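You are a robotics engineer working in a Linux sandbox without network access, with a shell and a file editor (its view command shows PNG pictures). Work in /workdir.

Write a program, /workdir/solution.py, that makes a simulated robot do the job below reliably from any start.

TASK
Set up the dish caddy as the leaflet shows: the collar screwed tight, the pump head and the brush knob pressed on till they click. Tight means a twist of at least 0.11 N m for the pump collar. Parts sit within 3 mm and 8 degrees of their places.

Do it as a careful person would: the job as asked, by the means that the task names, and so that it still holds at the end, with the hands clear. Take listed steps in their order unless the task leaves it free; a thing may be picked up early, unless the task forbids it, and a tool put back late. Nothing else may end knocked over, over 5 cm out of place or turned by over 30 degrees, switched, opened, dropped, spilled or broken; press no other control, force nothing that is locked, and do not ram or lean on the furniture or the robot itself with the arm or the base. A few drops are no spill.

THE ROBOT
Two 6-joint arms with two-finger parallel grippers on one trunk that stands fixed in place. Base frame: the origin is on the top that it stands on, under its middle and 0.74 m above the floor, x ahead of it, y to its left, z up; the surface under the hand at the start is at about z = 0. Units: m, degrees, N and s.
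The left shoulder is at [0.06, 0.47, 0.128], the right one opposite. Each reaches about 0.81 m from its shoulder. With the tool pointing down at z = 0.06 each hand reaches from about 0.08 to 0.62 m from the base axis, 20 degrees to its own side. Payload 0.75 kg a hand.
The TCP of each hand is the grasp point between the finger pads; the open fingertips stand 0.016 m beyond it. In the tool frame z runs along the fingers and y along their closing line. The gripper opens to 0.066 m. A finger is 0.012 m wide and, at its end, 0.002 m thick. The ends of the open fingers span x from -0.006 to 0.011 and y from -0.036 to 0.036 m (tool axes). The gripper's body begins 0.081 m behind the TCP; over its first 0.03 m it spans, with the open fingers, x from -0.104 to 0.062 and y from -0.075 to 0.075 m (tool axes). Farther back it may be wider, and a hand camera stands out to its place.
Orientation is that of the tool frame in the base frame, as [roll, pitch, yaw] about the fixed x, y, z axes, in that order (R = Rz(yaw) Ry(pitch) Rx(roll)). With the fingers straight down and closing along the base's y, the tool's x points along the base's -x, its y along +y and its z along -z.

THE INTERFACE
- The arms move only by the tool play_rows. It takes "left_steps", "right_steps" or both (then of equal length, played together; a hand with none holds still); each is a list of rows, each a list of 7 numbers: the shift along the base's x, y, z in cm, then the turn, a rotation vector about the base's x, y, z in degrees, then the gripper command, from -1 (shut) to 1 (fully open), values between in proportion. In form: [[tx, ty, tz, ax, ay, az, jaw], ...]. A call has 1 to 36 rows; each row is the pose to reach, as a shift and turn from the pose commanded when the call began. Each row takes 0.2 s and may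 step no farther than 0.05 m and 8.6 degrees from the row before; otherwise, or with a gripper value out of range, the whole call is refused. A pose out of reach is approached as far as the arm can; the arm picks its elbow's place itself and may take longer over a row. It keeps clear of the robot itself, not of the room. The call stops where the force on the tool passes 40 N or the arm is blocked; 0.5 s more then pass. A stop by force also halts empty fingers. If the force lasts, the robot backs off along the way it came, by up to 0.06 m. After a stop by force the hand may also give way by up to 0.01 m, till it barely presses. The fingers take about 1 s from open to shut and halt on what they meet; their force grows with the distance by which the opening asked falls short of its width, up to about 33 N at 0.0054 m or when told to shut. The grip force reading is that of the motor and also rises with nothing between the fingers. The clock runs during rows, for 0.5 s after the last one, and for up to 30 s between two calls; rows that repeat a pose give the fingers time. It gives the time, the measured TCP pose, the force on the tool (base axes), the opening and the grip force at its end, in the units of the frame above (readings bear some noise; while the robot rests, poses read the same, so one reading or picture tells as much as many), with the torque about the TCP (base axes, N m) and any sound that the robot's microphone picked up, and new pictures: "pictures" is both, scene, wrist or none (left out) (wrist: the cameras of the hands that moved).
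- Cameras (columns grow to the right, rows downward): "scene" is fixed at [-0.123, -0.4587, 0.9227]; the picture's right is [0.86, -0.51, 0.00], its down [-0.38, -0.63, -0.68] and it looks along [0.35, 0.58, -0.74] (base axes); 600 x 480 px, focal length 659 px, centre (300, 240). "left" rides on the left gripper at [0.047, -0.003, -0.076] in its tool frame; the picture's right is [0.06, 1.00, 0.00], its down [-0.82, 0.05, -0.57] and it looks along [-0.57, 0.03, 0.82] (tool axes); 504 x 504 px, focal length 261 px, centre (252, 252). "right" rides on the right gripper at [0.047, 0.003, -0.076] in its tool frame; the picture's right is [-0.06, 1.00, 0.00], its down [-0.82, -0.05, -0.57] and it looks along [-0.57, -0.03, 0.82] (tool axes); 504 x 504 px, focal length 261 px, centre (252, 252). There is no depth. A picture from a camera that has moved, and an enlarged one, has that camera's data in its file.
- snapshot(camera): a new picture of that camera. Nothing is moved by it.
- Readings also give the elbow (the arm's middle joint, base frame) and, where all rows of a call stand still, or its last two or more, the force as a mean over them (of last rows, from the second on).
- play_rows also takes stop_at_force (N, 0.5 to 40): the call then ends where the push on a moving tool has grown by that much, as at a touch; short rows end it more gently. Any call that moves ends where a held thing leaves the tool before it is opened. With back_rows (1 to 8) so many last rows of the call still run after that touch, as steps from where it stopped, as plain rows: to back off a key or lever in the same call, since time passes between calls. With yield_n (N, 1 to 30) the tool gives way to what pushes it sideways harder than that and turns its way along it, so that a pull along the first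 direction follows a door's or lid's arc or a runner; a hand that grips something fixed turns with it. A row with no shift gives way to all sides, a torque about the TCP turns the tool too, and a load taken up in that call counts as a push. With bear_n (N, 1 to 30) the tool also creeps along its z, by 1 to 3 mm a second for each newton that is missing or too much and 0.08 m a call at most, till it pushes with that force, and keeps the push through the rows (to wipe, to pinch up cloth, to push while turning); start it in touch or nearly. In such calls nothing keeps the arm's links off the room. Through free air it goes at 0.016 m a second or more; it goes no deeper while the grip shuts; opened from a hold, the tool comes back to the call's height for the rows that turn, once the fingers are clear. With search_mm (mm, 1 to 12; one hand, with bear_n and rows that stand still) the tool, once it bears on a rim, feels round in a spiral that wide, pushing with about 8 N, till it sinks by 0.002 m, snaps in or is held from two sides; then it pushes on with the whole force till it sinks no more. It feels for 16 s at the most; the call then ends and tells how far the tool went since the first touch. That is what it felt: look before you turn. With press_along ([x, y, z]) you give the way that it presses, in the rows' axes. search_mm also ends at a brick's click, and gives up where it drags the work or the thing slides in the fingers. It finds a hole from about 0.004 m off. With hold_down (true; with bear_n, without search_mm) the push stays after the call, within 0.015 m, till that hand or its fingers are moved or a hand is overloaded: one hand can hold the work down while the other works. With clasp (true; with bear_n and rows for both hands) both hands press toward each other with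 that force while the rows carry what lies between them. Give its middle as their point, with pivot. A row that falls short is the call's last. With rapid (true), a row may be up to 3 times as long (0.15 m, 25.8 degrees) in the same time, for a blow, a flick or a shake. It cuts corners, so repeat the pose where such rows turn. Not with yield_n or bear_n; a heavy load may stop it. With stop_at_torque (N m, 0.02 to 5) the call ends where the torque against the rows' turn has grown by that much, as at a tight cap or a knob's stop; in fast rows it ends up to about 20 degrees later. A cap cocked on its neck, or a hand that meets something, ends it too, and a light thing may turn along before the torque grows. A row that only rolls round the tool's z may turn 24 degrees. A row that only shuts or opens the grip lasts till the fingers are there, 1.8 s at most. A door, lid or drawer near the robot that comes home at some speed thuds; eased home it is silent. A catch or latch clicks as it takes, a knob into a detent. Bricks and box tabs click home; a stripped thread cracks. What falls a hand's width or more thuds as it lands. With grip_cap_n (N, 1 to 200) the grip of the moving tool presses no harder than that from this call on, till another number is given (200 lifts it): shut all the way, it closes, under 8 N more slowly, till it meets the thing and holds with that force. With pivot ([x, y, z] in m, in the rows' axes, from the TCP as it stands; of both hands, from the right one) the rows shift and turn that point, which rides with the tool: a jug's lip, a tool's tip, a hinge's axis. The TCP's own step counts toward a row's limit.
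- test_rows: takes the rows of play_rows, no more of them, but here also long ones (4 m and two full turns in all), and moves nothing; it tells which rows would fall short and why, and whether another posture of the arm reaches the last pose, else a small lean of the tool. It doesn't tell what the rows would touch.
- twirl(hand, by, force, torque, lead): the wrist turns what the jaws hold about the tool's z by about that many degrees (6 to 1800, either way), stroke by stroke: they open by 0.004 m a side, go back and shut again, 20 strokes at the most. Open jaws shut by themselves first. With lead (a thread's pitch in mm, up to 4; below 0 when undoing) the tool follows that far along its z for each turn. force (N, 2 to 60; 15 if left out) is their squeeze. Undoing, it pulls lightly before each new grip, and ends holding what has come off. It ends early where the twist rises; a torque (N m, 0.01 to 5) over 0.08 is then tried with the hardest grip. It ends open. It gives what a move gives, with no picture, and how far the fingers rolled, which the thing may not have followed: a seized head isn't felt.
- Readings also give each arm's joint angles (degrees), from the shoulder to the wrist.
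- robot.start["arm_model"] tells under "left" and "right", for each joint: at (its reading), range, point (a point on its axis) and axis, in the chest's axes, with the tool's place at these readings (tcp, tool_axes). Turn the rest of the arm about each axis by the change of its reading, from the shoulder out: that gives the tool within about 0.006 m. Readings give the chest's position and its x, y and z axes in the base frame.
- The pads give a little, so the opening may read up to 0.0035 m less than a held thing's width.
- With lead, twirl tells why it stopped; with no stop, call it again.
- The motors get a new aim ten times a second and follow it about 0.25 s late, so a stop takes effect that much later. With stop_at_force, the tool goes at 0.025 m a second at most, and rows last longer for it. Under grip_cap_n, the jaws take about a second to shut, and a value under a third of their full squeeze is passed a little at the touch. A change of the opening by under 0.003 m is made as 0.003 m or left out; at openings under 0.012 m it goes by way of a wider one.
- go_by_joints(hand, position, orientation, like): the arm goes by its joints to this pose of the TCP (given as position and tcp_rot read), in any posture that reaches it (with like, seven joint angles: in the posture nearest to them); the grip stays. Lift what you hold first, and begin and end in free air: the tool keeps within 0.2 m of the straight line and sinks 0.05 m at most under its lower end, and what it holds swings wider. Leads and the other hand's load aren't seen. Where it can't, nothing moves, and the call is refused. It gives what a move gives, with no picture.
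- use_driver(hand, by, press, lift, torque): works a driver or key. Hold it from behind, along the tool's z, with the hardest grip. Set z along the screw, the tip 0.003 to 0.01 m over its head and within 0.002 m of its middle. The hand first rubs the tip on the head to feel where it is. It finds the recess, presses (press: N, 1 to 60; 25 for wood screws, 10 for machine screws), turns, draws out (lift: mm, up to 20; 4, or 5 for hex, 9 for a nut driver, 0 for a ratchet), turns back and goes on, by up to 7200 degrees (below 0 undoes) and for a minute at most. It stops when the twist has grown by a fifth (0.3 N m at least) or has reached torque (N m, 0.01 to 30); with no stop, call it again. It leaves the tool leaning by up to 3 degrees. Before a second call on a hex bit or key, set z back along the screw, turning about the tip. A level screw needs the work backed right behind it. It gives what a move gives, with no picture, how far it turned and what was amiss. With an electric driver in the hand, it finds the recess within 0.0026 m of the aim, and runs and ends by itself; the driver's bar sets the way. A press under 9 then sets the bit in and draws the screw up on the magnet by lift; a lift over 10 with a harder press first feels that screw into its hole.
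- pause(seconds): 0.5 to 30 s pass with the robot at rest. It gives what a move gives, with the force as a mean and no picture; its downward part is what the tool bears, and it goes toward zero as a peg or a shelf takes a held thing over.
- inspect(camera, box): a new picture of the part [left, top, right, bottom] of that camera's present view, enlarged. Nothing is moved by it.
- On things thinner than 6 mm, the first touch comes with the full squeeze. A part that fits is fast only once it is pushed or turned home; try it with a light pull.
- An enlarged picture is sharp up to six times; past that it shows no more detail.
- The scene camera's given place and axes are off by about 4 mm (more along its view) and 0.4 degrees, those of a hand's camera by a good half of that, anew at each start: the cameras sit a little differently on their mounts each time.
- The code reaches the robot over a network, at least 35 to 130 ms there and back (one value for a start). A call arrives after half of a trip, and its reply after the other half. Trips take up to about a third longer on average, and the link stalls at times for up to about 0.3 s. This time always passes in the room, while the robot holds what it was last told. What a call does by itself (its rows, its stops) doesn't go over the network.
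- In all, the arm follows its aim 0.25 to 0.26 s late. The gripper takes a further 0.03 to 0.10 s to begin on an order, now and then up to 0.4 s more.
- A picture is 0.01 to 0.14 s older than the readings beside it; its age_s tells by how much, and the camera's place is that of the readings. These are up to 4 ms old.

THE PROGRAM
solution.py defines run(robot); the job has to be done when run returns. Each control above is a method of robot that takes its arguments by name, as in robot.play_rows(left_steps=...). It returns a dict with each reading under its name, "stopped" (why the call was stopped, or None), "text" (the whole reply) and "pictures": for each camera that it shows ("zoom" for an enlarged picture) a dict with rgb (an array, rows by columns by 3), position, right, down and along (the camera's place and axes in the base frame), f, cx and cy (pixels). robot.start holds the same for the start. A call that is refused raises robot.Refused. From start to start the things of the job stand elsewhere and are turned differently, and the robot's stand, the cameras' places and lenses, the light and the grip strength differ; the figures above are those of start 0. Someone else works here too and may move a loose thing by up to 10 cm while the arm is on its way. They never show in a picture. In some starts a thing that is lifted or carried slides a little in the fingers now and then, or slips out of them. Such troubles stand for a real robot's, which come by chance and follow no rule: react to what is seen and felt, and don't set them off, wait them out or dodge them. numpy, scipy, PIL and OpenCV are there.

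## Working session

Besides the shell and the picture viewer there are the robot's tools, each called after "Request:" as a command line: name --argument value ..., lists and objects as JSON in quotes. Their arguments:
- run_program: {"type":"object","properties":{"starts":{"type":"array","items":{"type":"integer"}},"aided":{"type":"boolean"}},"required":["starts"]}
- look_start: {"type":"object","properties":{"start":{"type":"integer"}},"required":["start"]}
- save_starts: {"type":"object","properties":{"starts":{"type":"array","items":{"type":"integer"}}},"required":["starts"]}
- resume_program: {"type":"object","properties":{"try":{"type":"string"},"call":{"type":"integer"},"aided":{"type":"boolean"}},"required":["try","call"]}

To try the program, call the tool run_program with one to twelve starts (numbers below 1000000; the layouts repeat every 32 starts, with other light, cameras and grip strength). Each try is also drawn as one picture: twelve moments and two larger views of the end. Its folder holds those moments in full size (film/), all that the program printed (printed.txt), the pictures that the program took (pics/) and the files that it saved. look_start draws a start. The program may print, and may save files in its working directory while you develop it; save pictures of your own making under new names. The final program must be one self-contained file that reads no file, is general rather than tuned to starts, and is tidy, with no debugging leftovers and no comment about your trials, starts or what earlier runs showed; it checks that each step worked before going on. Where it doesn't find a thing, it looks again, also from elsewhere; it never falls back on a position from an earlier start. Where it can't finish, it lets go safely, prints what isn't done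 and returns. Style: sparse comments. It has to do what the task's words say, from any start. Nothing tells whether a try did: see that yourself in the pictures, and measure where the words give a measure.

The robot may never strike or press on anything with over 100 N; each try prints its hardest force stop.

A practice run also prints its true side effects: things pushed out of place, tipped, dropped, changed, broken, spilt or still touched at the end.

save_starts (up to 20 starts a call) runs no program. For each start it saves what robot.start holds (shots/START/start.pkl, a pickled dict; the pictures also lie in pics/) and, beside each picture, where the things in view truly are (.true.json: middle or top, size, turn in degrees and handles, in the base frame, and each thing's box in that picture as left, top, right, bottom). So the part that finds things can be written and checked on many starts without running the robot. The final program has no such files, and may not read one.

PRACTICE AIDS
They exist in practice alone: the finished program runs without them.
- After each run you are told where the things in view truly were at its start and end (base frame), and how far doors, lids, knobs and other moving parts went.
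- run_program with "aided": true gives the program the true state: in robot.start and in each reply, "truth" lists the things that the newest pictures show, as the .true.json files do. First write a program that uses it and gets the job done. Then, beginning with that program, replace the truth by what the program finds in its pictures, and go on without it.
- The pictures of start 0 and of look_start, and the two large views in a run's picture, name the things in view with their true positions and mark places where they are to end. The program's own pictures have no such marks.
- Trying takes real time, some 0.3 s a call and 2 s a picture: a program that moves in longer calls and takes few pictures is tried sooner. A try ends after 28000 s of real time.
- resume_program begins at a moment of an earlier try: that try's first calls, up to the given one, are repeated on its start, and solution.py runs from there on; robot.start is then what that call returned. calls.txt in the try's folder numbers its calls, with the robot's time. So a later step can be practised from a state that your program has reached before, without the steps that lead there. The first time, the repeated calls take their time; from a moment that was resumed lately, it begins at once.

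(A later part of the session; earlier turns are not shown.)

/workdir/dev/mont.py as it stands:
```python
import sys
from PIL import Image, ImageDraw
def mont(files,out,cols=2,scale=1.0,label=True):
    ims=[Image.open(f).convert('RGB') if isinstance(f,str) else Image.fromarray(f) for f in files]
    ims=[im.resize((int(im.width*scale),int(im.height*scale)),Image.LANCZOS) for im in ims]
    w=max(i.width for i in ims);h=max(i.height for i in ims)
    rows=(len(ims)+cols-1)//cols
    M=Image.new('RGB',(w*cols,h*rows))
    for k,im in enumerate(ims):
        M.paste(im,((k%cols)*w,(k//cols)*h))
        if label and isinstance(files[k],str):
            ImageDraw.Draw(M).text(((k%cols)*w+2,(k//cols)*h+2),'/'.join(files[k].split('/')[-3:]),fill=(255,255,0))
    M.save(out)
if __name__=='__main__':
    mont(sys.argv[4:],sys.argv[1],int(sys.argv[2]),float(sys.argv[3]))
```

```bash
cd /workdir && cat src/f_plan.py src/g_scene.py; cat dev/hooks.py; cat dev/lg.sh; cat dev/rd.py; cat build.py
```

```text
from e_detect import *  #dev
from b_arm import *  #dev


# ---------------------------------------------------------------- planning

BODY = np.array([[[-32, -75, -105], [30, 75, -72]], [[-112, -22, -135], [-60, 22, -85]],
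                 [[-60, -22, -135], [-30, 22, -98]], [[30, -12, -95], [62, 12, -70]],
                 [[-32, -32, -240], [32, 32, -100]]]) * MM
FINGER = np.array([[-72, -22, 24, 26], [-45, -28, 28, 26], [-15, -16, 17, 15.5], [16.5, -3, 9.5, 2.2]]) * MM
PAD = np.array([2.0, 0, 11.5]) * MM
STRIP, CLUTTER = (-0.1, 0.6), 0.105  # beside this strip of y stand other jobs' things, up to that height


def box_distance(*beyond):
    beyond = np.stack(beyond)
    return np.linalg.norm(np.maximum(beyond, 0), axis=0) + np.minimum(beyond.max(axis=0), 0)


def gripper_distance(points, opening, fingers=True):
    x, y, z = points[..., 0], np.abs(points[..., 1]), points[..., 2]
    distances = [box_distance(np.maximum(a[0] - x, x - b[0]), y - b[1], np.maximum(a[2] - z, z - b[2]))
                 for a, b in BODY]
    if fingers:
        back, front, thick = (np.interp(z, FINGER[:, 0], FINGER[:, k]) for k in (1, 2, 3))
        y = y - opening / 2
        distances.append(box_distance(np.maximum(back - x, x - front), np.maximum(-y, y - thick),
                                      np.maximum(FINGER[0, 0] - z, z - FINGER[-1, 0])))
    return np.min(distances, axis=0)


def gripper_corners(opening):
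    corners = [corner for box in BODY for corner in itertools.product(*box.T)]
    return np.array(corners + [(x, side * (opening / 2 + thick), z) for z, back, front, thick in FINGER
                               for x in (back, front) for side in (1, -1)])


def carry(poses, points):
    return points @ np.swapaxes(poses[:, :3, :3], 1, 2) + poses[:, None, :3, 3]


def clearance(poses, opening, obstacles, held=None, tips=1):
    """The gap around the gripper, and what it holds, at each tool pose; at the fingertips it counts tips times."""

    def worth(points):
        return np.interp(points[..., 2], (-0.06, -0.005), (1, tips))

    corners = gripper_corners(opening)
    if held:
        corners = np.vstack([corners, apply(held.T, held.shape.skin)])
    weights = worth(corners)
    corners, inverses = carry(poses, corners), np.linalg.inv(poses)
    gap = np.full(len(poses), 1.0)
    for thing in obstacles:
        T = thing.world()
        if np.linalg.norm(poses[:, :2, 3] - T[:2, 3], axis=1).min() < 0.22 + thing.shape.radius:
            skin = carry(inverses, apply(T, thing.shape.skin))
            gap = np.min([gap, (thing.shape.distance(apply(inv(T), corners)) * weights).min(axis=1),
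                          (gripper_distance(skin, opening) * worth(skin)).min(axis=1)], axis=0)
            if held:
                gap = np.minimum(gap, held.shape.distance(apply(inv(held.T), skin)).min(axis=1))
    body = corners[:, :8 * len(BODY)]
    outside = np.maximum(np.minimum(body[..., 1] - STRIP[0], STRIP[1] - body[..., 1]), body[..., 2] - CLUTTER)
    return np.min([gap, 8 * corners[..., 2].min(axis=1), outside.min(axis=1).clip(0.004)], axis=0)


def fixture(position, *lofts):
    frame = Frame(pose(position))
    frame.shape = Shape(*lofts, step=5)
    return frame


def robot_fixtures(arms):
    trunk = fixture((0, 0, 0), Loft(ring(0, 52), ring(45, 52), ring(60, 35), ring(200, 20), ring(450, 20)))
    base = Loft(ring(0, 100), ring(22, 100), ring(24, 58), ring(170, 58))
    return [trunk] + [fixture((*arm.shoulder[:2], 0), base) for arm in arms]


def leaflet_fixture(foot, y):
    """A card that stands like a tent, with its near foot at that x."""
    return fixture((foot + 0.0965, y, 0), Loft(*(ring(z, 1, 96.5 - 0.36 * z, 220) for z in range(0, 266, 22))))


def grasp_pose(tip, yaw, lean, pad=PAD):
    """The tool in a part's frame, with the fingertips at that height on its axis."""
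    height = tip + FINGER[-1, 0] - pad[2] + 4 * MM * abs(np.sin(lean))
    return pose((0, 0, height), yaw=yaw) @ pose(rotation=turn((0, -lean, 0))) @ DOWN @ pose(-pad)


def lowest(arm, T):
    points = gripper_corners(arm.opening)
    if arm.held:
        points = np.vstack([points, apply(arm.held.T, arm.held.shape.skin)])
    return apply(T, points)[:, 2].min()


def lifted(arm, T, level):
    """Joints for this pose raised to a level, drawn in or leant where the arm is too short."""
    T = up(T, max(level - lowest(arm, T), 0))
    out = unit((T[:3, 3] - arm.shoulder) * (1, 1, 0))
    for inward, lean in sorted(itertools.product(np.arange(0, 0.2, 0.01), np.arange(0, 31, 5) * DEG),
                               key=lambda option: option[0] + 0.15 * option[1]):
        q = arm.joints(pose(T[:3, 3] - out * inward, turn(np.cross(out, (0, 0, lean))) @ T[:3, :3]))
        if arm.allows(q):
            return q
    return None


def route(arm, target, obstacles, floor):
    """Stations in joint space on the lowest clear way to the target."""
    goal, best = arm.joints(target), (-np.inf, None)
    if not arm.allows(goal):
        raise Trouble("out of reach")
    for level in np.arange(floor, 0.33, 0.02):
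        rise, fall = lifted(arm, arm.tool(arm.q), level), lifted(arm, target, level)
        if rise is None or fall is None:
            continue
        shares = np.linspace(0, 1, int(arm.length(rise, fall) / 0.015) + 2)
        poses = np.array([arm.tool(rise + (fall - rise) * share) for share in shares])
        gap = clearance(poses, arm.opening, obstacles, arm.held).min()
        if gap > best[0]:
            best = gap, (rise, fall, goal)
        if gap > 0.02:
            break
    if best[0] < 0.003:
        raise Trouble("no clear way")
    return best[1]


def posture_costs(arm, stages, obstacles):
    """How poor each option is, given as stages of (tool poses, opening) that it passes through."""
    cost = np.zeros(len(stages[0][0]))
    for poses, opening in stages:
        q = arm.joints(poses)
        room = np.nan_to_num(np.minimum(q - arm.LOW, arm.HIGH - q).min(axis=1))
        fine = (room > 2 * DEG) & np.isfinite(cost)
        gap = np.zeros(len(poses))
        if fine.any():
            gap[fine] = clearance(poses[fine], opening, obstacles, tips=6)
        worst = 3 * np.exp(-room.clip(0) / (8 * DEG)) + 6 * np.exp(-gap.clip(0) / 0.008)
        cost = np.where(gap > 0, np.maximum(cost, worst), np.inf)
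    return cost + 0.15 * np.abs(np.nan_to_num(q[:, 5]))


def up(poses, height):
    return pose((0, 0, height)) @ poses


def back(poses, distance):
    return poses @ pose((0, 0, -distance))
from f_plan import *  #dev


# ------------------------------------------------------------------- scene

WORK_AREA = (0.24, 0.2), (0.3, 0.4)
SURVEY = ((-10, 0.16, 0.3, -10), (-20, 0.19, 0.36, 0), (-40, 0.16, 0.3, -10),
          (-60, 0.39, 0.3, -10), (-60, 0.43, 0.3, 10), (-80, 0.35, 0.3, -10))
SECOND_SURVEY = ((-75, 0.3, 0.22, 0, 90), (-70, 0.45, 0.2, 10, -90), (-55, 0.47, 0.2, 20, 90),
                 (-45, 0.4, 0.22, 0, 150), (-25, 0.33, 0.22, 0, -120), (0, 0.28, 0.22, 0, 100))
HAND_PLAY = spread(0.8, 0.8, 0.2, 0.2)
ON_TABLE = spread(2, 0.3, 0.05, 2)
ON_SEAT = spread(0.3, 0.15, 0.4, 0.4)
LOOSE = spread(1.5, 1.5, 1.5, 1.5)
DOUBTFUL, CONVINCING = 0.3, 0.45


def levelled(T):
    return pose((*T[:2, 3], 0), yaw=yaw_of(T))


def find_leaflets(views):
    """The leaflets show as long steps from the table's grey up to white."""
    cell, span = 0.002, 210
    cells = grid((0.5, 0.05), (0.1, 0.6), cell, 0.0)
    rises, counts = 0.0, 0.5
    for view in views:
        pixels = view.pixels(cells)
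        seen = view.shows(pixels) & (np.linalg.norm(cells - view.camera.world()[:3, 3], axis=2) < view.range)
        light, both = view.colours(pixels)[..., 2], seen[:, 4:] & seen[:, :-4]
        rises = rises + np.clip(light[:, 4:] - light[:, :-4], -0.1, 0.35) * (light[:, :-4] > -0.6) * both
        counts = counts + both
    score, found = ndimage.uniform_filter1d(rises / counts, span, axis=0), []
    while score.max() > 0.03:
        row = score.max(axis=1).argmax()
        column = np.argmax(score[row] > 0.7 * score[row].max())
        found.append(leaflet_fixture(*cells[row, column + 3, :2]))
        score[max(row - span, 0):row + span] = 0
    return found


class Scene:
    """Where the things are, as far as the pictures have shown."""

    def __init__(self, robot):
        self.left, self.right = self.arms = Arm(robot, "left"), Arm(robot, "right")
        self.fixtures = robot_fixtures(self.arms)
        self.things = {}
        self.robot = robot  #dev

    def obstacles(self, *but):
        return self.fixtures + [thing for thing in self.things.values() if thing not in but]

    def picture(self, arm):
        arm.play([arm.aim], pictures="wrist")
        return View(arm.reply["pictures"][arm.side], Frame(arm.mount, arm.hand), arm.width)

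    def go(self, arm, target, floor=0.15):
        stations = route(arm, target, self.obstacles(arm.held), floor)
        arm.hand.T = np.eye(4)
        arm.travel(*stations)

    def view_from(self, arm, target):
        self.go(arm, target, 0.17)
        return self.picture(arm)

    def station(self, arm, bearing, radius, height, lean, roll=0):
        """A tool pose by its bearing from the shoulder; the right arm's is mirrored."""
        above = pose(arm.shoulder * (1, 1, 0), yaw=bearing * DEG * np.sign(arm.shoulder[1]))
        return above @ pose((radius, 0, height), turn((0, -lean * DEG, 0))) @ DOWN @ pose(yaw=roll * DEG)

    def overhead(self, arm, point, height, roll):
        """A pose over the point, or as near to that as reach and the obstacles allow."""
        x, y = point[:2] - arm.shoulder[:2]
        for inward in np.arange(0, 0.2, 0.02):
            T = self.station(arm, np.arctan2(y, x) / DEG * np.sign(arm.shoulder[1]), np.hypot(x, y) - inward,
                             height, 150 * inward, roll)
            if arm.allows(arm.joints(T)) and clearance(T[None], OPEN, self.obstacles(arm.held), arm.held)[0] > 0.025:
                return T
        raise Trouble("no place to look from")

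    def park(self, arm):
        self.go(arm, self.station(arm, 0, 0.27, 0.3, 0), 0.27)

    def measure_mount(self, arm):
        pictures = []
        for opening in (0.012, 0.035, OPEN):
            arm.grip(opening, pictures="wrist")
            pictures.append((arm.reply["pictures"][arm.side], arm.width))
        arm.mount = find_mount(pictures, inv(arm.links(arm.q)[-1]) @ placement(pictures[-1][0]))

    def candidates(self, name, views, centre, half):
        """Supposed places of a thing with their marks, the best first."""
        stencil, found, known = STANDING[name], [], self.things.get(name)
        riders = [thing for thing in self.things.values() if known in thing.chain()[1:]]
        others = [thing for thing in self.things.values() if known not in thing.chain()]
        for view in views:
            for T in stencil.search(view, centre, half):
                thing = Thing(name, T)
                load = [Thing(rider.name, inv(known.world()) @ rider.world(), thing) for rider in riders]
                mark, seen = judge(view, thing, stencil, others + load)
                found.append((mark * min(1.0, 0.25 + seen), thing, view))
        return sorted(found, key=lambda entry: -entry[0])

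    def sightings(self, view, things):
        pairs = [(thing, visible_edges(view, thing, self.things.values())) for thing in things]
        return [(view, thing, edges) for thing, edges in pairs if len(edges) > 8]

    def anchor(self, view, thing):
        """Set a view's hand so that the thing shows where it is known to be."""
        hand = view.camera.parent
        for mark, seen, _ in self.candidates(thing.name, [view], thing.T[:2, 3], (0.06, 0.06)):
            spin = wrap(yaw_of(seen.T) - yaw_of(thing.T), 2 * np.pi / (thing.part.symmetry or 360))
            if mark > 0.2 and abs(spin) < 20 * DEG:
                shown = seen.T @ pose(yaw=yaw_of(thing.T) + spin - yaw_of(seen.T))
                hand.T = inv(hand.parent.world()) @ thing.T @ inv(shown) @ hand.world()
                match, = refine(self.sightings(view, [thing]), {hand: (hand.T, spread(10, 10, 3, 3))}, (6, 4, 3, 2))
                if match.support() > 0.5 * len(match.weight) > 30:
                    return match
        hand.T = np.eye(4)
        return None

    def priors(self, arm, views, things):
        priors = {arm: (np.zeros(18), arm.ERROR_SPREAD)}
        priors.update({view.camera.parent: (np.eye(4), HAND_PLAY / 2) for view in views})
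        priors.update({thing: (levelled(thing.T), spread(30, 0.01, 0.01, 10)) for thing in things})
        return priors

    def gauge(self, arm, views, thing, free=()):
        """Calibrate the arm on a thing, as seen in these views."""
        used, matches = [], []
        for view in views:
            match = self.anchor(view, thing)
            if match:
                used.append(view)
                matches.append(match)
                solve(matches, self.priors(arm, used, free), 30, 2)
                solve(matches, self.priors(arm, used, free), 1.5, 2)
        dev_note("gauged", len(used), "of", len(views))  #dev
        if len(used) < 2:
            arm.error = np.zeros(18)
            raise Trouble(f"the {thing.name} doesn't show well enough")

    def survey(self, stations):
        arm, self.things = self.left, {}
        self.park(self.right)
        self.go(arm, self.station(arm, *SURVEY[0]), 0.27)
        self.measure_mount(arm)
        views = [self.view_from(arm, self.station(arm, *place)) for place in stations]
        found = self.candidates("caddy", views, *WORK_AREA)
        if not found:
            raise Trouble("the caddy isn't in sight")
        _, caddy, first = found[0]
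        caddy.T, self.things["caddy"] = levelled(caddy.T), caddy
        views.sort(key=lambda view: view is not first)
        views += [self.view_from(arm, self.overhead(arm, caddy.T[:3, 3], height, roll))
                  for height, roll in ((0.22, -120), (0.19, 100))]
        self.gauge(arm, views, caddy, [caddy])
        self.identify([name for name in PARTS if name not in ("caddy", "pump")], views, *WORK_AREA)
        standing = [thing for thing in self.things.values() if not thing.parent]
        sightings = [entry for view in views for entry in self.sightings(view, standing)]
        refine(sightings, self.priors(arm, views, standing), (5, 4, 3, 2, 2))
        self.fixtures = robot_fixtures(self.arms) + find_leaflets(views)

    def identify(self, names, views, centre, half):
        """Give each name the place that most views agree on, and no place to two things."""
        ranked, wanted = [], set(names)
        for name in names:
            for mark, thing, _ in self.candidates(name, views, centre, half)[:5]:
                marks = [(mark, 1.0)] + [self.opinion(view, thing) for view in views if
                                         np.linalg.norm(view.camera.world()[:3, 3] - thing.T[:3, 3]) < view.range]
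                marks, seen = np.array(marks).T
                ranked.append(((mark + marks @ seen / seen.sum()) / 2, thing))
        for mark, thing in sorted(ranked, key=lambda entry: -entry[0]):
            taken = any(other.shape.distance(apply(inv(other.world()), thing.T[:3, 3] + (0, 0, 0.01))) < 0.012
                        for other in self.things.values() if other.chain()[-1] in self.standing(wanted))
            if thing.name in wanted and not taken and mark > DOUBTFUL:
                wanted.remove(thing.name)
                self.enter(thing)
                dev_note("found", thing.name, round(100 * mark), thing.T[:2, 3] / MM)  #dev
        return not wanted

    def standing(self, but=()):
        return [thing for thing in self.things.values() if not thing.parent and thing.name not in but]

    def enter(self, found):
        thing = self.things.setdefault(found.name, found)
        thing.attach(None)
        thing.T = levelled(found.T)
        if thing.name == "holder" and "pump" not in self.things:
            self.things["pump"] = Thing("pump", IN_HOLDER, thing)

    def opinion(self, view, thing):
        trial, known = Thing(thing.name, thing.T), self.things.get(thing.name)
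        others = [other for other in self.things.values() if known not in other.chain()]
        mark, seen = judge(view, trial, STANDING[thing.name], others)
        if thing.name in ("holder", "brush") and "pump" not in self.things:
            pump, shown = judge(view, Thing("pump", trial.T @ IN_HOLDER), STANDING["pump"], [trial])
            if shown:
                mark += (pump - 0.3) * (0.6 if thing.name == "holder" else -0.6)
        return mark, seen

    def find(self, name):
        """Look for a thing round its last place, then all over the table."""
        arm, views = self.left, []
        if name in self.things:
            place = self.things[name].world()[:3, 3]
            for roll in (-90, 90):
                views.append(self.view_from(arm, self.overhead(arm, place, 0.19 + 0.1 * bool(arm.held), roll)))
            if self.identify([name], views, place[:2], (0.13, 0.13)):
                return
        for stations in (SURVEY, SECOND_SURVEY):
            views += [self.view_from(arm, self.station(arm, *place)) for place in stations]
            if self.identify([name], views, *WORK_AREA):
                return
        raise Trouble(f"the {name} isn't in sight")

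    def belief(self, thing):
        """The pose that a thing is expected in, and how far it may be from that."""
        if thing.home is not None:
            return thing.home, ON_SEAT
        if thing.parent or tilt_of(thing.T) > 3 * DEG:
            return thing.T, LOOSE
        return levelled(thing.T), ON_TABLE

    def look(self, arm):
        """Take a picture and fit the hand and the things in it; returns the view and the things' marks."""
        view = self.picture(arm)
        if arm.has_lost_hold():
            raise Trouble(f"the {arm.held.name} slipped out")
        return view, self.fit(arm, view)

    def fit(self, arm, view):
        near = [thing for thing in self.things.values()
                if np.linalg.norm(thing.world()[:2, 3] - arm.hand.world()[:2, 3]) < 0.18]
        sightings = self.sightings(view, near)
        before = {thing: thing.T for _, thing, _ in sightings}
        priors = {arm.hand: (np.eye(4), HAND_PLAY), **{thing: self.belief(thing) for thing in before}}
        refine(sightings, priors, (8, 6, 4, 3))
        sightings = self.sightings(view, before)
        matches = refine(sightings, priors, (2, 2))
        marks = {thing: match.support() / edges[:, 6].sum() for match, (_, thing, edges) in zip(matches, sightings)}
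        for thing, T in before.items():
            if marks.get(thing, 0) < DOUBTFUL:
                thing.T = T
        dev_look(self, arm, view, marks)  #dev
        return marks

    def refit(self, view, thing, starts, freedom=2 * LOOSE):
        """Fit a thing from each of these poses in its parent, keep the best, and return its mark."""
        edges, tried = visible_edges(view, thing, self.things.values()), []
        if len(edges) < 12:
            return 0.0
        for T in starts:
            thing.T = T
            match, = refine([(view, thing, edges)], {thing: (T, freedom)}, (6, 4, 2))
            tried.append((match.support() / edges[:, 6].sum() - 0.05 * bool(tried), thing.T))
        mark, T = max(tried, key=lambda entry: entry[0])
        thing.T = T if mark > DOUBTFUL else starts[0]
        return mark
import pickle, time, traceback
np.set_printoptions(precision=1, suppress=True, linewidth=200)
import builtins
def print(*a):
    if isinstance(a[0], str) and (': ' in a[0] or a[0].startswith(('Stopped', 'The caddy'))): builtins.print(DEV['n'], *[str(x)[:110] for x in a])
    with open('dev.txt', 'a') as f: builtins.print(*a, file=f)
DEV = dict(calls=[], looks=[], n=0, states={})
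DEV_JOB = []
TRUE_NAME = {'stoneware caddy':'caddy','amber soap bottle':'bottle','soap pump':'pump','drip cup':'cup','pot brush':'brush','sponge basket':'basket','dry orange sponge':'sponge','pump collar':'collar','pump head':'head','brush knob':'knob','wooden pump holder':'holder'}
def dev_strip(r):
    r = dict(r)
    r['pictures'] = {k: {a: b for a, b in p.items() if a != 'rgb'} for k, p in r.get('pictures', {}).items()}
    return r
class DevRobot:
    def __init__(s, robot):
        s.r, s.start, s.Refused = robot, robot.start, robot.Refused
        DEV['calls'].append(('start', {}, dev_strip(robot.start)))
    def __getattr__(s, name):
        def call(**kw):
            if DEV_JOB: DEV['states'][DEV['n']] = dev_state(DEV_JOB[0])
            DEV['n'] += 1
            r = getattr(s.r, name)(**kw)
            DEV['calls'].append((name, kw, dev_strip(r)))
            if r.get('stopped'): print(DEV['n'], 'STOPPED', r['stopped'][:200])
            for k in r:
                if 'sound' in k or 'heard' in k: print(DEV['n'], 'SOUND', k, r[k])
            return r
        return call
def dev_wrap(robot): return DevRobot(robot)
def dev_note(*a): print(DEV['n'], *[round(x, 1) if isinstance(x, float) else x for x in a if x is not None])
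def dev_sound(arm): return None
def dev_truth(reply):
    out = {}
    for t in reply.get('truth', []):
        if t['name'] in TRUE_NAME: out[TRUE_NAME[t['name']]] = t
    return out
def dev_look(job, arm, view, marks):
    tr = dev_truth(arm.reply)
    DEV['looks'].append(dict(n=DEV['n'], side=arm.side, cam=view.camera.world(), mount=arm.mount, hand=arm.hand.world(), res=arm.hand.T, width=arm.width, held=arm.held and arm.held.name, things={n: t.world() for n, t in job.things.items()}, marks={t.name: m for t, m in marks.items()}, truth=tr, q=arm.q, error=arm.error))
    o = ''
    if arm.held and arm.held.name in tr and 'caddy' in tr and job.things['caddy'] in marks and arm.held.name != 'head':
        h, c = arm.held, job.things['caddy']
        est = apply(h.world(), np.array([0, 0, tr[h.name]['size'][2] / 2])) - c.world()[:3, 3]
        o = f"held err {(est - tr[h.name]['centre'] + (*tr['caddy']['centre'][:2], 0)) / MM} tilt {tilt_of(h.world()) / DEG:.1f}/{tr[h.name]['tilt']}"
    print(DEV['n'], 'look', ' '.join(f'{t.name}:{m:.2f}' for t, m in marks.items()), untwist(arm.hand.T) / spread(1, 1, 1, 1), o)
def dev_survey(job):
    tr = dev_truth(job.robot.start)
    print('error', job.left.error / np.r_[[DEG] * 6, spread(1, 1, 1, 1), spread(1, 1, 1, 1)], 'cpu', round(time.process_time()))
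    print('leaflets', [f.T[:2, 3] / MM for f in job.fixtures[3:]])
    print(' '.join(f"{n}{(t.world()[:2, 3] - tr[n]['centre'][:2]) / MM}" for n, t in job.things.items() if n in tr))
def dev_save(job):
    DEV['states'][DEV['n']] = dev_state(job)
    print('cpu', round(time.process_time()), 'calls', DEV['n'], 'time', job.left.reply['time_s'])
    pickle.dump(DEV, open('log.pkl', 'wb'))
def dev_finish(job, arm, step):
    pass

def dev_state(job):
    def pn(t): return None if t.parent is None else getattr(t.parent, 'name', 'hand')
    arms = [dict(error=a.error, sag=a.sag, aim=a.aim, opening=a.opening, mount=a.mount, res=a.hand.T, held=a.held and a.held.name, hold=a.hold) for a in job.arms]
    return dict(arms=arms, things={n: (t.T, pn(t)) for n, t in job.things.items()}, homes={n: t.home for n, t in job.things.items()}, extra=dict(done=list(job.done), turned=job.turned), fix=[f.T for f in job.fixtures])
def dev_restore(robot):
    import base64
    start, st, n = pickle.loads(base64.b64decode(RESUME))
    robot = dev_wrap(robot); now = robot.start; robot.start = {**start, **now}; DEV['n'] = n
    job = Job(robot); DEV_JOB.append(job)
    job.things = {n: Thing(n, T) for n, (T, p) in st['things'].items()}
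    for n, (T, p) in st['things'].items(): job.things[n].parent = job.things.get(p)
    for k, v in st['extra'].items(): setattr(job, k, v)
    job.fixtures += [leaflet_fixture(T[0, 3] - .0965, T[1, 3]) for T in st['fix'][3:]]
    for n, h in st.get('homes', {}).items(): job.things[n].home = h
    for a, d in zip(job.arms, st['arms']):
        a.error, a.sag, a.aim, a.opening, a.mount, a.hand.T = (d[k] for k in ('error', 'sag', 'aim', 'opening', 'mount', 'res'))
        a.held = job.things.get(d['held']); a.hold = d.get('hold'); a.read(robot.start)
    return job
def brief(r, names):
    tr = dev_truth(r)
    return ' '.join(f"{n}:{np.array(tr[n]['centre']) * 1e3},{tr[n]['yaw']:.0f},t{tr[n]['tilt']}" for n in names if n in tr)
#!/bin/bash
# lg.sh RUN FROM TO
awk -v a=$2 -v b=$3 '{n=($1+0>0)?$1:n} n>=a && n<=b' /workdir/runs/$1/dev.txt | sed -E 's/  +/ /g; s/\[ /[/g; s/ \]/]/g; s/-0\.([] ])/0\1/g; s/([0-9])\.([] ])/\1\2/g; s/:0\./:/g' | awk '/ turn /{printf "%s:%s ", $3,$4; next} {print}' | cut -c1-${4:-150}
import sys,pickle,numpy as np
np.set_printoptions(precision=1,suppress=True,linewidth=200)
from dims2 import NAME
L=pickle.load(open(f'/workdir/runs/{sys.argv[1]}/log.pkl','rb'));off=L['n']-(len(L['calls'])-1);names=sys.argv[4:]
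for n in range(int(sys.argv[2]),int(sys.argv[3])+1):
    name,kw,r=L['calls'][n-off];s='left' if 'left_steps' in kw else 'right';rows=kw[s+'_steps']
    tr=' '.join(f"{NAME[t['name']]}{(np.array(t['centre'])*1e3).astype(int)}y{t['yaw']:.0f}t{t['tilt']}" for t in r.get('truth',[]) if NAME.get(t['name']) in names) if 'pictures' in kw else ''
    print(n,s[0],len(rows),np.array(rows[-1])*[10,10,10,1,1,1,33]+[0,0,0,0,0,0,33],kw.get('grip_cap_n',''),'->',np.array(r[s+'_position'])*1e3,np.array(r[s+'_force']),r[s+'_gripper_width'],r.get('heard',''),tr)
import sys,glob,re
dev='final' not in sys.argv
out=''
for f in sorted(glob.glob('/workdir/src/*.py')):
    for l in open(f):
        if l.rstrip().endswith('#dev'):
            if dev and not re.match(r'from \w+ import \*',l): out+=l
        else: out+=l
if dev:
    out+='\n\n'+open('/workdir/dev/hooks.py').read()
    for f in sys.argv[1:]:
        if ':' in f:
            import pickle,base64
            run,n=f.split(':');L=pickle.load(open(f'/workdir/runs/{run}/log.pkl','rb'))
            out+='\nRESUME = %r\n'%base64.b64encode(pickle.dumps((L['calls'][0][2],L['states'][int(n)],int(n))))
        else: out+='\n\n'+open(f).read()
    out+='''

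_run = run
def run(robot):
    try: _run(robot)
    except Exception:
        builtins.print('CRASH'); print(traceback.format_exc()[-700:]); pickle.dump(DEV, open('log.pkl', 'wb'))
'''
open('/workdir/solution.py','w').write(re.sub(r'\n{4,}','\n\n\n',out))
```

```bash
cd /workdir && ls runs | tail -8; bash dev/lg.sh 015_start128 440 760 | cut -c1-140 | head -230
```

```text
013_start100
013_start108
013_start128
014_start100
015_start100
015_start108
015_start128
016_start108
441 look caddy:62 sponge:98 knob:72 cup:70 brush:85 basket:62 [0 0.1 0.5 0.1 0 0] held err [2 1.7 -3.8] tilt 2.0/9
441 offer 32.0 [0.7 -0.9 -0.7]
446 look caddy:67 sponge:99 knob:76 cup:75 brush:78 basket:64 [0 0 0.6 0.1 0 0] held err [2.3 1.3 -3.8] tilt 1.8/8
446 offer 32.0 [-0.5 -0.3 -1.8]
447 down 27.0 [-0.1 -0.5 -0.6] [-7.5 10.9 -1.6]
448 down 24.0 [0.2 -1.3 1.8] [-1.5 1.9 3.8]
449 down 14.0 [0.9 -0.9 7.5] [1.1 -2 14.3]
450 look caddy:67 sponge:96 knob:71 cup:68 brush:86 basket:63 [0.1 0 -0.1 0.1 0 0] held err [2.5 0.4 -3.7] tilt 1.6/6
450 slide 62 [0 0 0.1 0.4 0 0]
450 rests at 21.5 22.2
456 look caddy:69 sponge:97 knob:61 cup:71 brush:81 basket:61 [0 0 0.3 0.1 0 0] held err [2.4 1.2 -4] tilt 0.1/5
456 offer 32.0 [0 0.5 -1]
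457 down 27.0 [-0.5 -1.3 0.5] [0.3 0.8 4.2]
458 down 24.0 [-0.4 -0.5 0] [2.3 -2.1 4.5]
459 down 14.0 [-0.4 -2.2 7.9] [-4.4 4.6 10.6]
460 look caddy:65 knob:70 cup:66 brush:84 basket:64 [0 0 0.1 0.1 0 0] held err [2 0.2 -4] tilt 1.0/3
460 slide 65 [0 -0.1 -0.1 -1.2 0 -0.1]
460 rests at 21.9 24.1
465 look caddy:70 sponge:96 knob:69 cup:72 brush:81 basket:64 [-0.1 0.1 0.5 0.1 0 0] held err [2.2 0.7 -4.9] tilt 0.1/5
465 offer 32.0 [0.3 0.6 -0.8]
466 down 27.0 [-0.4 2.2 0.3] [1.4 -1.4 3.7]
467 down 24.0 [0.8 0.9 2.1] [-1.4 3.5 2.2]
468 down 21.0 [0.7 1.7 3] [3.1 -2 6.4]
469 down 18.0 [1 1.9 4] [1.7 0.1 8.3]
470 look caddy:66 sponge:95 knob:71 cup:71 brush:81 basket:60 [0 0 0.4 0.1 0 0] held err [1.7 0.8 -5.6] tilt 0.3/7
470 slide 59 [0 -0.2 0.1 -0.7 0 -0.2]
470 rests at 22.0 20.3
475 look caddy:61 sponge:99 knob:72 cup:69 brush:85 basket:57 [0 0.1 0.5 0.1 0 0] held err [1.8 0.6 -5.8] tilt 0.2/8
475 offer 32.0 [0 -0.2 -0.8]
476 down 27.0 [0.2 0.7 0] [1.1 -1.9 4.5]
477 down 24.0 [1.2 -0.3 0.6] [-8.8 10.1 -1.4]
478 down 14.0 [1.6 -0.9 4.7] [2.2 -2.5 11.8]
479 look caddy:63 sponge:97 knob:78 cup:69 brush:84 basket:65 [0 0 0 0 0 0] held err [1.7 1.8 -3.6] tilt 0.9/8
479 slide 64 [0 0.1 -0.1 0.5 0 0]
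479 rests at 18.7 21.5
485 look caddy:71 sponge:98 knob:64 cup:68 brush:84 basket:65 [0 0 0.5 0.1 0 0] held err [1.6 1.6 -4.3] tilt 0.1/7
485 offer 32.0 [0.2 0.4 -1.3]
486 down 27.0 [-2.7 0.8 -0.3] [0.7 -0.7 4.2]
487 down 24.0 [-0.6 -0.1 0] [1.3 -2.6 4.9]
488 down 14.0 [0.1 -0.9 7.6] [3.7 -0.6 15.1]
489 look caddy:69 sponge:94 knob:68 cup:69 brush:85 basket:59 [0 0 -0.2 0.1 0 0] held err [3.4 0.5 -4.9] tilt 1.2/6
489 slide 61 [0 0 -0.1 0.6 -0.1 -0.1]
489 rests at 21.6 23.2
basket: it doesn't go in
493 look caddy:87 knob:56 cup:84 brush:80 basket:57 [0 0 0 0 0 0] held err [3.1 1.4 -4.4] tilt 1.3/6
493 slide 59 [0 0.2 -0.2 2 0 0.2]
498 look caddy:85 knob:48 cup:79 brush:64 basket:61 [-0.1 0 0.4 -0.1 0 0] held err [3.3 0.4 -4.7] tilt 0.3/4
498 offer 4.0 [0.5 -0.5 0.3]
499 down -1.0 [0.5 -0.1 0.5] [0.3 -1.1 4.7]
500 down -4.0 [0.3 -0.4 1.8] [-0.3 -1.5 6.5]
501 down -7.0 [0 -0.8 2.9] [1.9 -1.4 9.3]
502 look caddy:83 knob:19 cup:81 brush:76 basket:64 [0 0 0.4 -0.1 0 0] held err [1.4 0.2 -3.5] tilt 0.2/0
502 slide 61 [0.3 0.8 -3.8 -0.1 0.1 0]
502 rests at -4.1 0.4
506 plan basket [1 270 90 -6]
508 look caddy:84 knob:79 cup:76 brush:77 basket:77 [0 -0.1 0.4 -0.1 0 0] 
512 gripped 37.4 12.0
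513 look caddy:85 knob:38 cup:80 brush:69 basket:77 [0 0 0.3 -0.1 0 0] held err [1.5 1.3 0.3] tilt 0.4/0
513 in hand [0.3 -1.4 0.3 0.2 -0.3 0.1]
516 look caddy:73 knob:73 cup:73 brush:85 basket:77 [0 0 0.1 0.1 0 0] held err [1.7 0.2 0.4] tilt 0.4/0
516 slide 70 [0 -0.2 0.3 -2.3 0.1 -0.2]
521 look caddy:71 knob:65 cup:68 brush:84 basket:76 [0 0 0.5 0.1 0 0] held err [1.4 0.8 0.2] tilt 1.0/3
521 offer 32.0 [-0.4 -0.5 -0.8]
522 down 27.0 [0.3 -1.2 1.9] [-8.2 10.6 -1.6]
523 down 24.0 [1 -0.5 2.5] [4.4 -3.2 9.5]
524 down 21.0 [1.5 1.2 1.2] [0.9 1.9 3.6]
525 down 11.0 [1.5 0.8 1.6] [2.2 0.4 4.4]
526 down 1.0 [1.5 0.7 1.3] [2.8 -0.1 5]
527 down -2.0 [1.4 0.7 2.1] [-5.7 9.5 3.9]
528 look caddy:70 knob:35 cup:60 brush:83 basket:75 [0 0 -0.3 0 0 0] held err [2.2 0.3 0] tilt 0.7/2
528 slide 75 [0 0.1 0 0.6 0 0.1]
528 rests at 0.1 1.0
532 look caddy:87 sponge:98 knob:74 cup:71 brush:82 basket:90 [0 0.1 0 0.1 0 0] 
532 sits? basket 91 [-0.1 0.5 0.2 0 -0.4 -0.2]
532 plan sponge [0.6 90 270 0]
534 look caddy:73 sponge:92 basket:84 [-0.3 0.1 0.2 0.1 0.2 0] 
540 gripped 17.2 7.8
sponge: the grip missed it
543 plan sponge [0.6 90 270 0]
545 look caddy:74 sponge:92 basket:83 [-0.2 0.2 -0.2 0 0.2 0] 
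551 gripped 21.3 3.2
552 look caddy:74 sponge:20 basket:98 [0 -0.1 -0.8 0.1 0 0] held err [-2.3 0.9 0.7] tilt 0.2/0
552 in hand [-0.5 2.2 2.8 0.4 0.6 0.3]
556 look caddy:72 sponge:36 knob:82 cup:71 brush:74 bottle:96 basket:73 [-0.2 0.1 0.5 0.1 0.1 0] held err [-0.4 1 0.1] tilt 1.2/1
556 slide 40 [-4.1 -0.8 7.7 -0.9 -0.4 2.3]
559 look caddy:67 sponge:52 knob:79 cup:67 brush:84 basket:69 [-0.1 0 0.2 0.2 0.1 0] held err [4.1 -1 -6.1] tilt 1.2/1
559 offer 47.0 [0.4 -1.3 1.9]
564 look caddy:71 sponge:53 knob:80 cup:66 brush:81 basket:74 [0 0 0.3 0.2 0.1 0] held err [4.5 -0.3 -3.2] tilt 1.1/1
564 offer 47.0 [0.3 -0.3 2.8]
565 down 42.0 [-0.8 0.7 -1.3] [8.5 -12 1.7]
566 down 39.0 [-0.7 1.2 -0.2] [7.4 -9.3 0.9]
567 down 29.0 [2.7 0.5 4] [3.3 -1.9 9.1]
568 down 26.0 [3.3 0 3.6] [3.2 -2.2 9.3]
569 down 23.0 [3.5 0.5 3] [1.5 1.4 5.9]
570 down 20.0 [3.3 -0.1 3.5] [3.2 -1.3 7.7]
571 down 17.0 [3.7 0.6 3.3] [4.9 -2.4 8.1]
572 down 14.0 [2.8 0.4 2.7] [4.8 -2 6.9]
573 down 11.0 [3.3 0.5 2.8] [0.4 3.1 5.2]
574 down 8.0 [3.2 0.4 3.4] [4.3 -1.2 7.3]
575 down 5.0 [3.1 0.8 2.7] [2 0.4 6.9]
576 down 2.0 [1.6 0.9 2.4] [4 -1.8 8.5]
577 down -1.0 [2 0 4.6] [-7.3 12.7 4.4]
578 look caddy:71 sponge:30 knob:56 cup:58 brush:87 basket:58 [-0.1 0 0.2 0.2 -0.1 0] held err [-2.2 -0.3 -17.2] tilt 0.6/39
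578 slide 33 [3.9 0.1 -4.1 -1.3 -0.1 -1.3]
578 rests at 3.6 7.8
581 look caddy:83 sponge:33 knob:80 cup:67 brush:82 basket:64 [0.1 0 0.2 0.1 0.1 0] held err [-5.9 1.4 -12.5] tilt 0.6/41
581 offer 47.0 [1.4 -0.9 0.5]
586 look caddy:72 sponge:30 knob:81 cup:64 brush:83 basket:73 [0 0.1 0.3 0.1 0 0] held err [-5.3 2.5 -11.7] tilt 0.4/40
586 offer 47.0 [0 -0.4 2.3]
587 down 42.0 [-1 0.6 0] [0.3 -2 4.9]
588 down 39.0 [-0.3 -0.3 0.6] [-5.5 8.5 -0.8]
589 down 29.0 [-0.5 0.3 0.7] [0.4 -0.7 4.6]
590 down 19.0 [-0.1 -0.4 0.3] [1.4 -2.8 4.4]
591 down 9.0 [-0.8 0.7 1] [1.6 -2.9 5.9]
592 down 0.0 [-1.1 -0.4 4.4] [0.4 -0.2 10]
593 look caddy:69 sponge:27 knob:58 cup:63 brush:85 basket:53 [-0.1 0 0.1 0.1 0 0] held err [-4.8 1.4 -15.5] tilt 0.6/39
593 slide 57 [5.8 -0.5 2 -1 -8.1 1]
593 rests at 4.4 3.4
599 look caddy:85 sponge:33 knob:77 cup:67 brush:83 bottle:74 basket:16 [0 0 0.2 0.1 0.2 0] held err [-11 1.9 -12.8] tilt 0.7/48
599 offer 47.0 [-0.9 1.2 3.2]
601 look caddy:88 sponge:32 knob:77 cup:71 brush:83 bottle:53 basket:07 [0.1 0 0.2 0.1 0 0] held err [-11.6 3.1 -11.3] tilt 1.1/48
601 offer 47.0 [-1.8 1.4 0.7]
603 look caddy:88 sponge:37 knob:78 cup:66 brush:80 bottle:95 basket:52 [0 0 0.2 0.1 0 0] held err [-11.7 3 -10.2] tilt 0.3/47
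603 offer 47.0 [0.4 -0.2 0.8]
604 down 42.0 [-0.4 1.7 -0.6] [2.2 -2.3 4.9]
605 down 39.0 [-0.9 1.9 -0.2] [-7.5 9.7 -1.6]
606 down 29.0 [-0.2 1.2 -0.1] [-0.3 -0.4 3.9]
607 down 19.0 [-0.3 1.8 0.6] [1.7 -1.1 5]
608 down 9.0 [-2.3 1 1] [0.8 -0.5 6.7]
609 down 0.0 [-1.1 -0.1 4.4] [-0.2 -1.7 8.7]
610 look caddy:76 sponge:21 knob:63 cup:66 brush:81 basket:57 [0 0 0 0 -0.1 0] held err [-8.3 1.9 -17.8] tilt 0.4/34
610 slide 57 [-0.9 -0.1 1.2 0.8 -5.9 0.2]
610 rests at 4.4 2.7
616 look caddy:79 sponge:50 knob:83 cup:65 brush:77 bottle:71 [0 0 0 0.1 0 0] held err [-8.1 2.8 -18.2] tilt 1.4/40
616 offer 47.0 [-0.6 -1 2.8]
619 look caddy:79 sponge:47 knob:78 cup:63 brush:78 bottle:60 [0 0 0 0.1 0 0] held err [-8.6 2.6 -17.6] tilt 1.1/40
619 offer 47.0 [-1.4 -0.4 0.4]
624 look caddy:79 sponge:51 knob:75 cup:65 brush:74 bottle:87 [0 0 0.2 0.1 0 0] held err [-10 2.6 -17] tilt 0.9/39
624 offer 47.0 [0 -1.2 1.1]
628 look caddy:89 sponge:57 knob:76 cup:67 brush:78 bottle:85 [-0.1 0 0.3 0.1 0 0] held err [-10.1 2.8 -15.9] tilt 0.3/39
628 offer 47.0 [0 -0.5 1.1]
629 down 42.0 [-0.7 -0.3 -0.2] [1 -1.6 4.1]
630 down 39.0 [-0.2 -0.9 0.1] [1.3 -1.8 5]
631 down 29.0 [-2.4 -1.2 -1.1] [0.6 2.1 3]
632 down 19.0 [-0.9 -0.9 -1.6] [1.8 -2.9 4.5]
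633 down 9.0 [-2.1 -1 -1] [1.5 -2.7 4.7]
634 down 0.0 [-2.2 -1.4 4.2] [1.3 -2 9.9]
635 look caddy:88 sponge:56 knob:67 cup:69 brush:86 [0 0 -0.2 0 0 0] held err [-9.2 2.4 -21.8] tilt 1.5/34
635 slide 66 [-0.4 0.6 9.2 -0.6 0.6 0]
635 rests at 4.2 -8.7
639 look caddy:90 sponge:39 knob:84 cup:67 brush:82 bottle:70 [0 0 0.1 0.1 0 0] held err [-11.2 4.4 -30.8] tilt 1.1/35
639 offer 47.0 [-0.7 0.3 0.2]
640 down 42.0 [-0.8 0.1 -0.3] [-4.8 6.4 -0.1]
641 down 39.0 [-1.9 0.5 -0.9] [6.9 -8.7 2.7]
642 down 29.0 [-1.9 1.1 -0.8] [0.8 -2 4.9]
643 down 19.0 [-2 1.7 -0.7] [1.8 -1.9 4.2]
644 down 9.0 [-1.7 1.6 0] [1.1 -1 4.4]
645 down 0.0 [-2.3 2.4 -0.7] [0.5 0.4 3.6]
646 down -3.0 [-1.2 -0.7 0.2] [-2.9 3.2 1.3]
647 down -6.0 [-2.3 0.4 0.2] [2.5 -3.2 5.3]
648 down -9.0 [-2.5 0.6 1.2] [-11.4 11.1 0.4]
649 look caddy:90 sponge:58 knob:73 cup:68 brush:83 basket:84 [0 0 -0.1 0 -0.1 0] held err [-9.6 4.4 -28.5] tilt 1.0/31
649 slide 58 [3.3 0 0.6 0.1 -0.1 0.1]
649 rests at -7.8 -4.4
653 look caddy:60 sponge:15 knob:87 cup:65 brush:82 bottle:70 basket:03 [-0.2 0.1 0.8 0.1 0 0] 
653 sits? sponge 10 [0 0 0 0 0 0]
655 look caddy:30 sponge:08 knob:07 cup:21 brush:10 basket:13 [-0.1 0.1 -0.6 0 0 0] 
655 sits? sponge 12 [0 0 0 0 0 0]
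658 look caddy:56 sponge:10 knob:85 cup:65 brush:56 bottle:80 basket:14 [-0.1 0.1 0.5 0 0 0] 
658 sits? sponge 10 [0 0 0 0 0 0]
sponge: it doesn't sit right
661 plan sponge [0.4 90 270 0]
664 look caddy:65 sponge:08 knob:80 cup:59 brush:77 basket:07 [-0.1 0.1 0.3 0.1 0 0] 
671 gripped 16.9 2.4
sponge: the grip missed it
674 plan sponge [0.4 90 270 0]
676 look caddy:63 sponge:30 knob:70 cup:41 brush:41 basket:23 [0.2 0.1 0 0.1 0 0] 
685 gripped 17.9 5.4
sponge: the grip missed it
688 plan sponge [0.6 90 270 0]
690 look caddy:56 sponge:08 knob:69 cup:43 brush:44 basket:05 [0.1 0 -0.1 0.1 0 0] 
698 gripped 19.5 3.2
699 look caddy:62 sponge:29 knob:73 cup:66 brush:80 basket:38 [-0.1 0 -0.2 0.1 0 0] held err [7.1 -2.3 -32] tilt 3.6/16
699 in hand [-0.1 1 -0.5 0.1 0.1 -0.1]
702 look caddy:71 sponge:34 knob:76 cup:52 brush:53 bottle:83 basket:37 [0 0 0.3 0.1 0 0] held err [7 -1.5 -31.2] tilt 4.5/15
702 slide 36 [0.5 0.1 -1.2 0.2 -0.5 0.2]
707 look caddy:69 sponge:29 knob:76 cup:57 brush:58 bottle:86 basket:29 [0 0 0.1 0.2 0.1 0] held err [7.8 1.4 -30] tilt 0.2/15
707 offer 47.0 [0.6 -0.5 2]
708 down 42.0 [-0.3 1 -1.1] [1.7 -0.8 5.5]
709 down 39.0 [-0.2 0.9 1.1] [1.9 -1.5 2.3]
710 down 29.0 [-0.5 0.6 -1.9] [-0.6 1 4.3]
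711 down 19.0 [-0.8 0.9 -2] [1.2 -0.9 3.5]
712 down 9.0 [-0.9 1.7 -2.6] [-2.6 3.7 1.4]
713 down 0.0 [-0.5 0.9 2.6] [-0.7 -1.5 11.1]
714 down -3.0 [-0.4 0.6 5.4] [0.2 -1.3 12.2]
715 look caddy:64 sponge:39 knob:73 cup:65 brush:85 basket:31 [0 0 -0.1 0.1 0 0] held err [7.1 1.2 -28.8] tilt 0.8/16
715 slide 39 [0 0.1 -0.3 0.1 -0.2 -0.2]
715 rests at 2.4 4.5
718 look caddy:70 sponge:38 knob:76 cup:70 brush:65 bottle:75 basket:30 [0 0 -0.1 0.1 0.1 0] held err [6.5 0.6 -27.7] tilt 0.1/17
718 offer 47.0 [-0.5 0.1 0.3]
719 down 42.0 [-0.2 -0.4 2] [3.7 -5 4.5]
720 down 39.0 [-0.5 0.9 -0.5] [1.3 -2.5 4.1]
721 down 29.0 [-1.2 1.2 -2.3] [0.8 -3 4.2]
722 down 19.0 [-0.8 0.4 -0.2] [0.7 -1.7 4.3]
723 down 9.0 [-0.7 0.6 -0.7] [1.3 -1.7 5]
724 down 0.0 [-0.6 -0.3 3.9] [0.6 -2.4 13.8]
725 down -3.0 [-0.2 -1 6.7] [0.7 -4.7 18.3]
726 look caddy:58 sponge:22 knob:60 cup:66 brush:82 basket:31 [0 0 0 0.1 0 0] held err [6.8 -1.1 -30.2] tilt 1.0/17
726 slide 34 [-3.3 -1.6 6.8 -1.1 -0.1 5.3]
726 rests at 3.7 -5.1
730 look caddy:62 sponge:41 knob:69 cup:69 brush:69 bottle:63 basket:39 [0 0 -0.2 0 0.1 0] held err [9.6 -1.8 -34.9] tilt 1.0/17
730 offer 47.0 [-0.7 -0.5 1.2]
731 down 42.0 [0.1 0.5 0.7] [0.4 -1.7 4.5]
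732 down 39.0 [-0.1 1.3 -0.5] [-1.9 0.9 3.5]
733 down 29.0 [-0.7 1.9 0.7] [0.6 -2 4.2]
734 down 19.0 [-0.1 1.4 0.3] [1 -1.6 5.7]
735 down 9.0 [0.1 1.1 1] [0.5 -0.9 4.5]
736 down 0.0 [0.3 0.9 1] [0.7 -1.8 6.1]
737 down -3.0 [-0.5 1.2 0.6] [5.8 -8.3 10.8]
738 down -6.0 [-0.5 0.8 3.5] [0.4 -4.2 11.6]
739 look caddy:62 sponge:49 knob:56 cup:67 brush:84 basket:32 [0 0 0.2 0 0 0] held err [8.4 -0.8 -34.4] tilt 1.0/18
739 slide 50 [0.1 0 -0.1 0 -0.1 0.1]
739 rests at -2.5 -2.3
743 look caddy:63 sponge:02 knob:72 cup:52 brush:58 bottle:65 basket:24 [0 0 -0.1 0.1 0 0] 
743 sits? sponge 4 [0 0 0 0 0 0]
745 look caddy:31 sponge:08 knob:01 cup:09 brush:02 basket:14 [0 0 -0.4 0 0 0] 
745 sits? sponge 8 [0 0 0 0 0 0]
748 look caddy:49 sponge:14 knob:80 cup:66 brush:67 bottle:72 basket:11 [-0.1 -0.1 0.4 0 0 0] 
748 sits? sponge 17 [0 0 0 0 0 0]
sponge: it doesn't sit right
```

```bash
cd /workdir && cat dev/draw.py; python3 dev/draw.py 015_start128 545 552 556 564 578 593; cd dev && python3 rd.py 015_start128 534 556 sponge basket
```

```text
import sys,pickle,json,glob;sys.path.insert(0,'/workdir/src');sys.path.insert(0,'/workdir/dev')
from g_scene import *
from PIL import Image
from mont import mont
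np.set_printoptions(precision=2,suppress=True,linewidth=200)
def looks(run):
    L=pickle.load(open(f'/workdir/runs/{run}/log.pkl','rb'))
    pics={}
    for f in glob.glob(f'/workdir/runs/{run}/pics/*.json'):
        if 'true' in f: continue
        j=json.load(open(f));pics[tuple(np.round(j['position'],4))+tuple(np.round(j['right'],3))]=f,j
    return L,pics
def picture(run,L,n,side='left'):
    off=L['n']-(len(L['calls'])-1)
    p=dict(L['calls'][n-off][2]['pictures'][side]);best=None
    for f in glob.glob(f'/workdir/runs/{run}/pics/*_{side}.json'):
        j=json.load(open(f));k=int(f.split('/')[-1][:3])
        d=np.abs(np.r_[np.subtract(j['position'],p['position']),np.subtract(j['right'],p['right'])]).sum()+1e-5*abs(k-n)
        if best is None or d<best[0]: best=d,f
    p['rgb']=np.array(Image.open(best[1].replace('.json','.png')).convert('RGB'));return p
def view_of(run,L,lk):
    hand=Frame(lk['hand']);v=View(picture(run,L,lk['n'],lk['side']),Frame(lk['mount'],hand),lk['width'])
    return v,{n:Thing(n,T) for n,T in lk['things'].items()}
def overlay(v,things,s=2,mask=True):
    im=cv2.resize(v.rgb,None,fx=s,fy=s,interpolation=cv2.INTER_CUBIC)
    if mask:
        cs,_=cv2.findContours(cv2.resize(v.clear,None,fx=s,fy=s),cv2.RETR_LIST,cv2.CHAIN_APPROX_NONE);cv2.drawContours(im,cs,-1,(255,255,0),1)
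    for t in things.values():
        e=visible_edges(v,t,things.values())
        for p in v.pixels(apply(t.world(),e[:,:3])): cv2.circle(im,tuple(np.round((p+.5)*s-.5).astype(int)),1,(255,0,0),-1)
    return im
if __name__=='__main__':
    run=sys.argv[1];L=pickle.load(open(f'/workdir/runs/{run}/log.pkl','rb'));ims=[]
    for n in map(int,sys.argv[2:]):
        lk=min(L['looks'],key=lambda l:abs(l['n']-n));im=overlay(*view_of(run,L,lk));cv2.putText(im,str(lk['n']),(5,30),0,1,(0,0,255),2);ims.append(im)
    mont(ims,'/workdir/tmp/m.png',min(len(ims),3 if len(ims)>4 else 2),(.5 if len(ims)>4 else .7) if len(ims)>1 else 1)
534 l 1 [ 0.  0.  0.  0.  0.  0. 52.]  -> [357.9   7.5 116.2] [-10.5  17.5  -4.1] 0.0525  basket[330 104  29]y-99t0 sponge[359  12  36]y-25t0
535 l 4 [-0.4  2.8 -4.8 -1.1 -1.7 -0.9 52. ]  -> [357.1  10.2  91.7] [ 14.1 -20.3   1.7] 0.0525  
536 l 3 [ 0.2 -0.1  1.5 -0.1 -0.2  0.4 52. ]  -> [356.9  10.9  92.1] [ 13.3 -20.7   1.6] 0.0525  
537 l 3 [ 1.1 -1.6  5.9 -0.5 -0.4  0.1 52. ]  -> [358.    9.6  98.1] [ 5.4 -8.7 -2. ] 0.0525  
538 l 6 [ -1.3   1.9 -56.2   2.1   1.3  -0.6  52. ]  -> [357.1  10.3  65.3] [ 1.1 -2.9  5. ] 0.0525  
539 l 2 [0. 0. 0. 0. 0. 0. 0.] 4 -> [356.4  11.4  61.3] [-9.  14.1 -0.2] 0.0221  
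540 l 2 [0. 0. 0. 0. 0. 0. 0.]  -> [356.3  11.3  61.2] [-2.2  3.   2.7] 0.0172  
541 l 2 [ 0.  0.  0.  0.  0.  0. 35.] 200 -> [356.3  11.3  61.1] [-1.4  2.   2.1] 0.0346  
542 l 5 [ 1.  -0.5 49.9 -1.7 -1.1 -0.  35. ]  -> [356.5  10.7  89.6] [-0.9  0.6 -6.3] 0.0346  
543 r 3 [-6.6 -0.1 12.2  0.1 -2.4 -0.  66. ]  -> [ 331.1 -470.8  302.5] [ 4.5  0.  -0.4] 0.066  
544 l 5 [ 0.7 -0.1 23.3 -0.2 -0.3  0.8 52. ]  -> [358.2   9.4 116.3] [  9.1 -12.8   0.8] 0.0515  
545 l 1 [ 0.  0.  0.  0.  0.  0. 52.]  -> [358.3   9.4 116.5] [  8.6 -13.6   1.6] 0.0515  basket[330 104  29]y-99t0 sponge[357  13  36]y-26t0
546 l 5 [ -2.7   1.3 -22.2   0.    0.5  -1.1  52. ]  -> [356.   11.5  93.6] [ 12.7 -20.8   1.2] 0.0515  
547 l 5 [  0.9   1.1 -50.4   1.6   0.9  -0.1  52. ]  -> [355.5  11.9  67.6] [ 1.7 -2.6  5. ] 0.0515  
548 l 3 [ 2.3 -3.1  3.4 -0.7 -0.5  0.4 52. ]  -> [357.    9.7  66.4] [-6.9 11.6 -0.6] 0.0515  
549 l 3 [-2.7  4.3 -4.9  1.1  0.7 -0.4 52. ]  -> [355.9  11.7  64.7] [ 1.4 -2.8  4.2] 0.0515  
550 l 2 [0. 0. 0. 0. 0. 0. 0.] 4 -> [354.7  13.7  61.5] [ 2.7 -4.5  4.8] 0.0216  
551 l 2 [0. 0. 0. 0. 0. 0. 0.]  -> [354.7  13.8  61.4] [ 1.4 -3.9  4.4] 0.0213  
552 l 1 [0. 0. 0. 0. 0. 0. 0.]  -> [354.7  13.8  61.3] [ 1.3 -4.3  5. ] 0.0213  basket[330 104  29]y-99t0 sponge[355  14  36]y-26t0
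553 l 4 [ 0.5 -1.4 35.2 -1.8 -1.2 -0.   0. ]  -> [355.4  12.6  76. ] [-1.1  1.5 -7.3] 0.0213  
554 l 36 [-24.7  94.2  28.1  -2.2   2.2 106.4   0. ]  -> [330.9 104.7 131.3] [ 0.7 -1.4  5.8] 0.0213  
555 l 2 [-0.   0.  -1.2 -0.   0.  -0.   0. ]  -> [330.9 104.6 129.5] [ 1.5 -1.4  5.5] 0.0213  
556 l 1 [0. 0. 0. 0. 0. 0. 0.]  -> [330.9 104.7 129.2] [-0.3 -1.2  4.8] 0.0213  basket[330 104  29]y-99t0 sponge[332 105 104]y81t1
```

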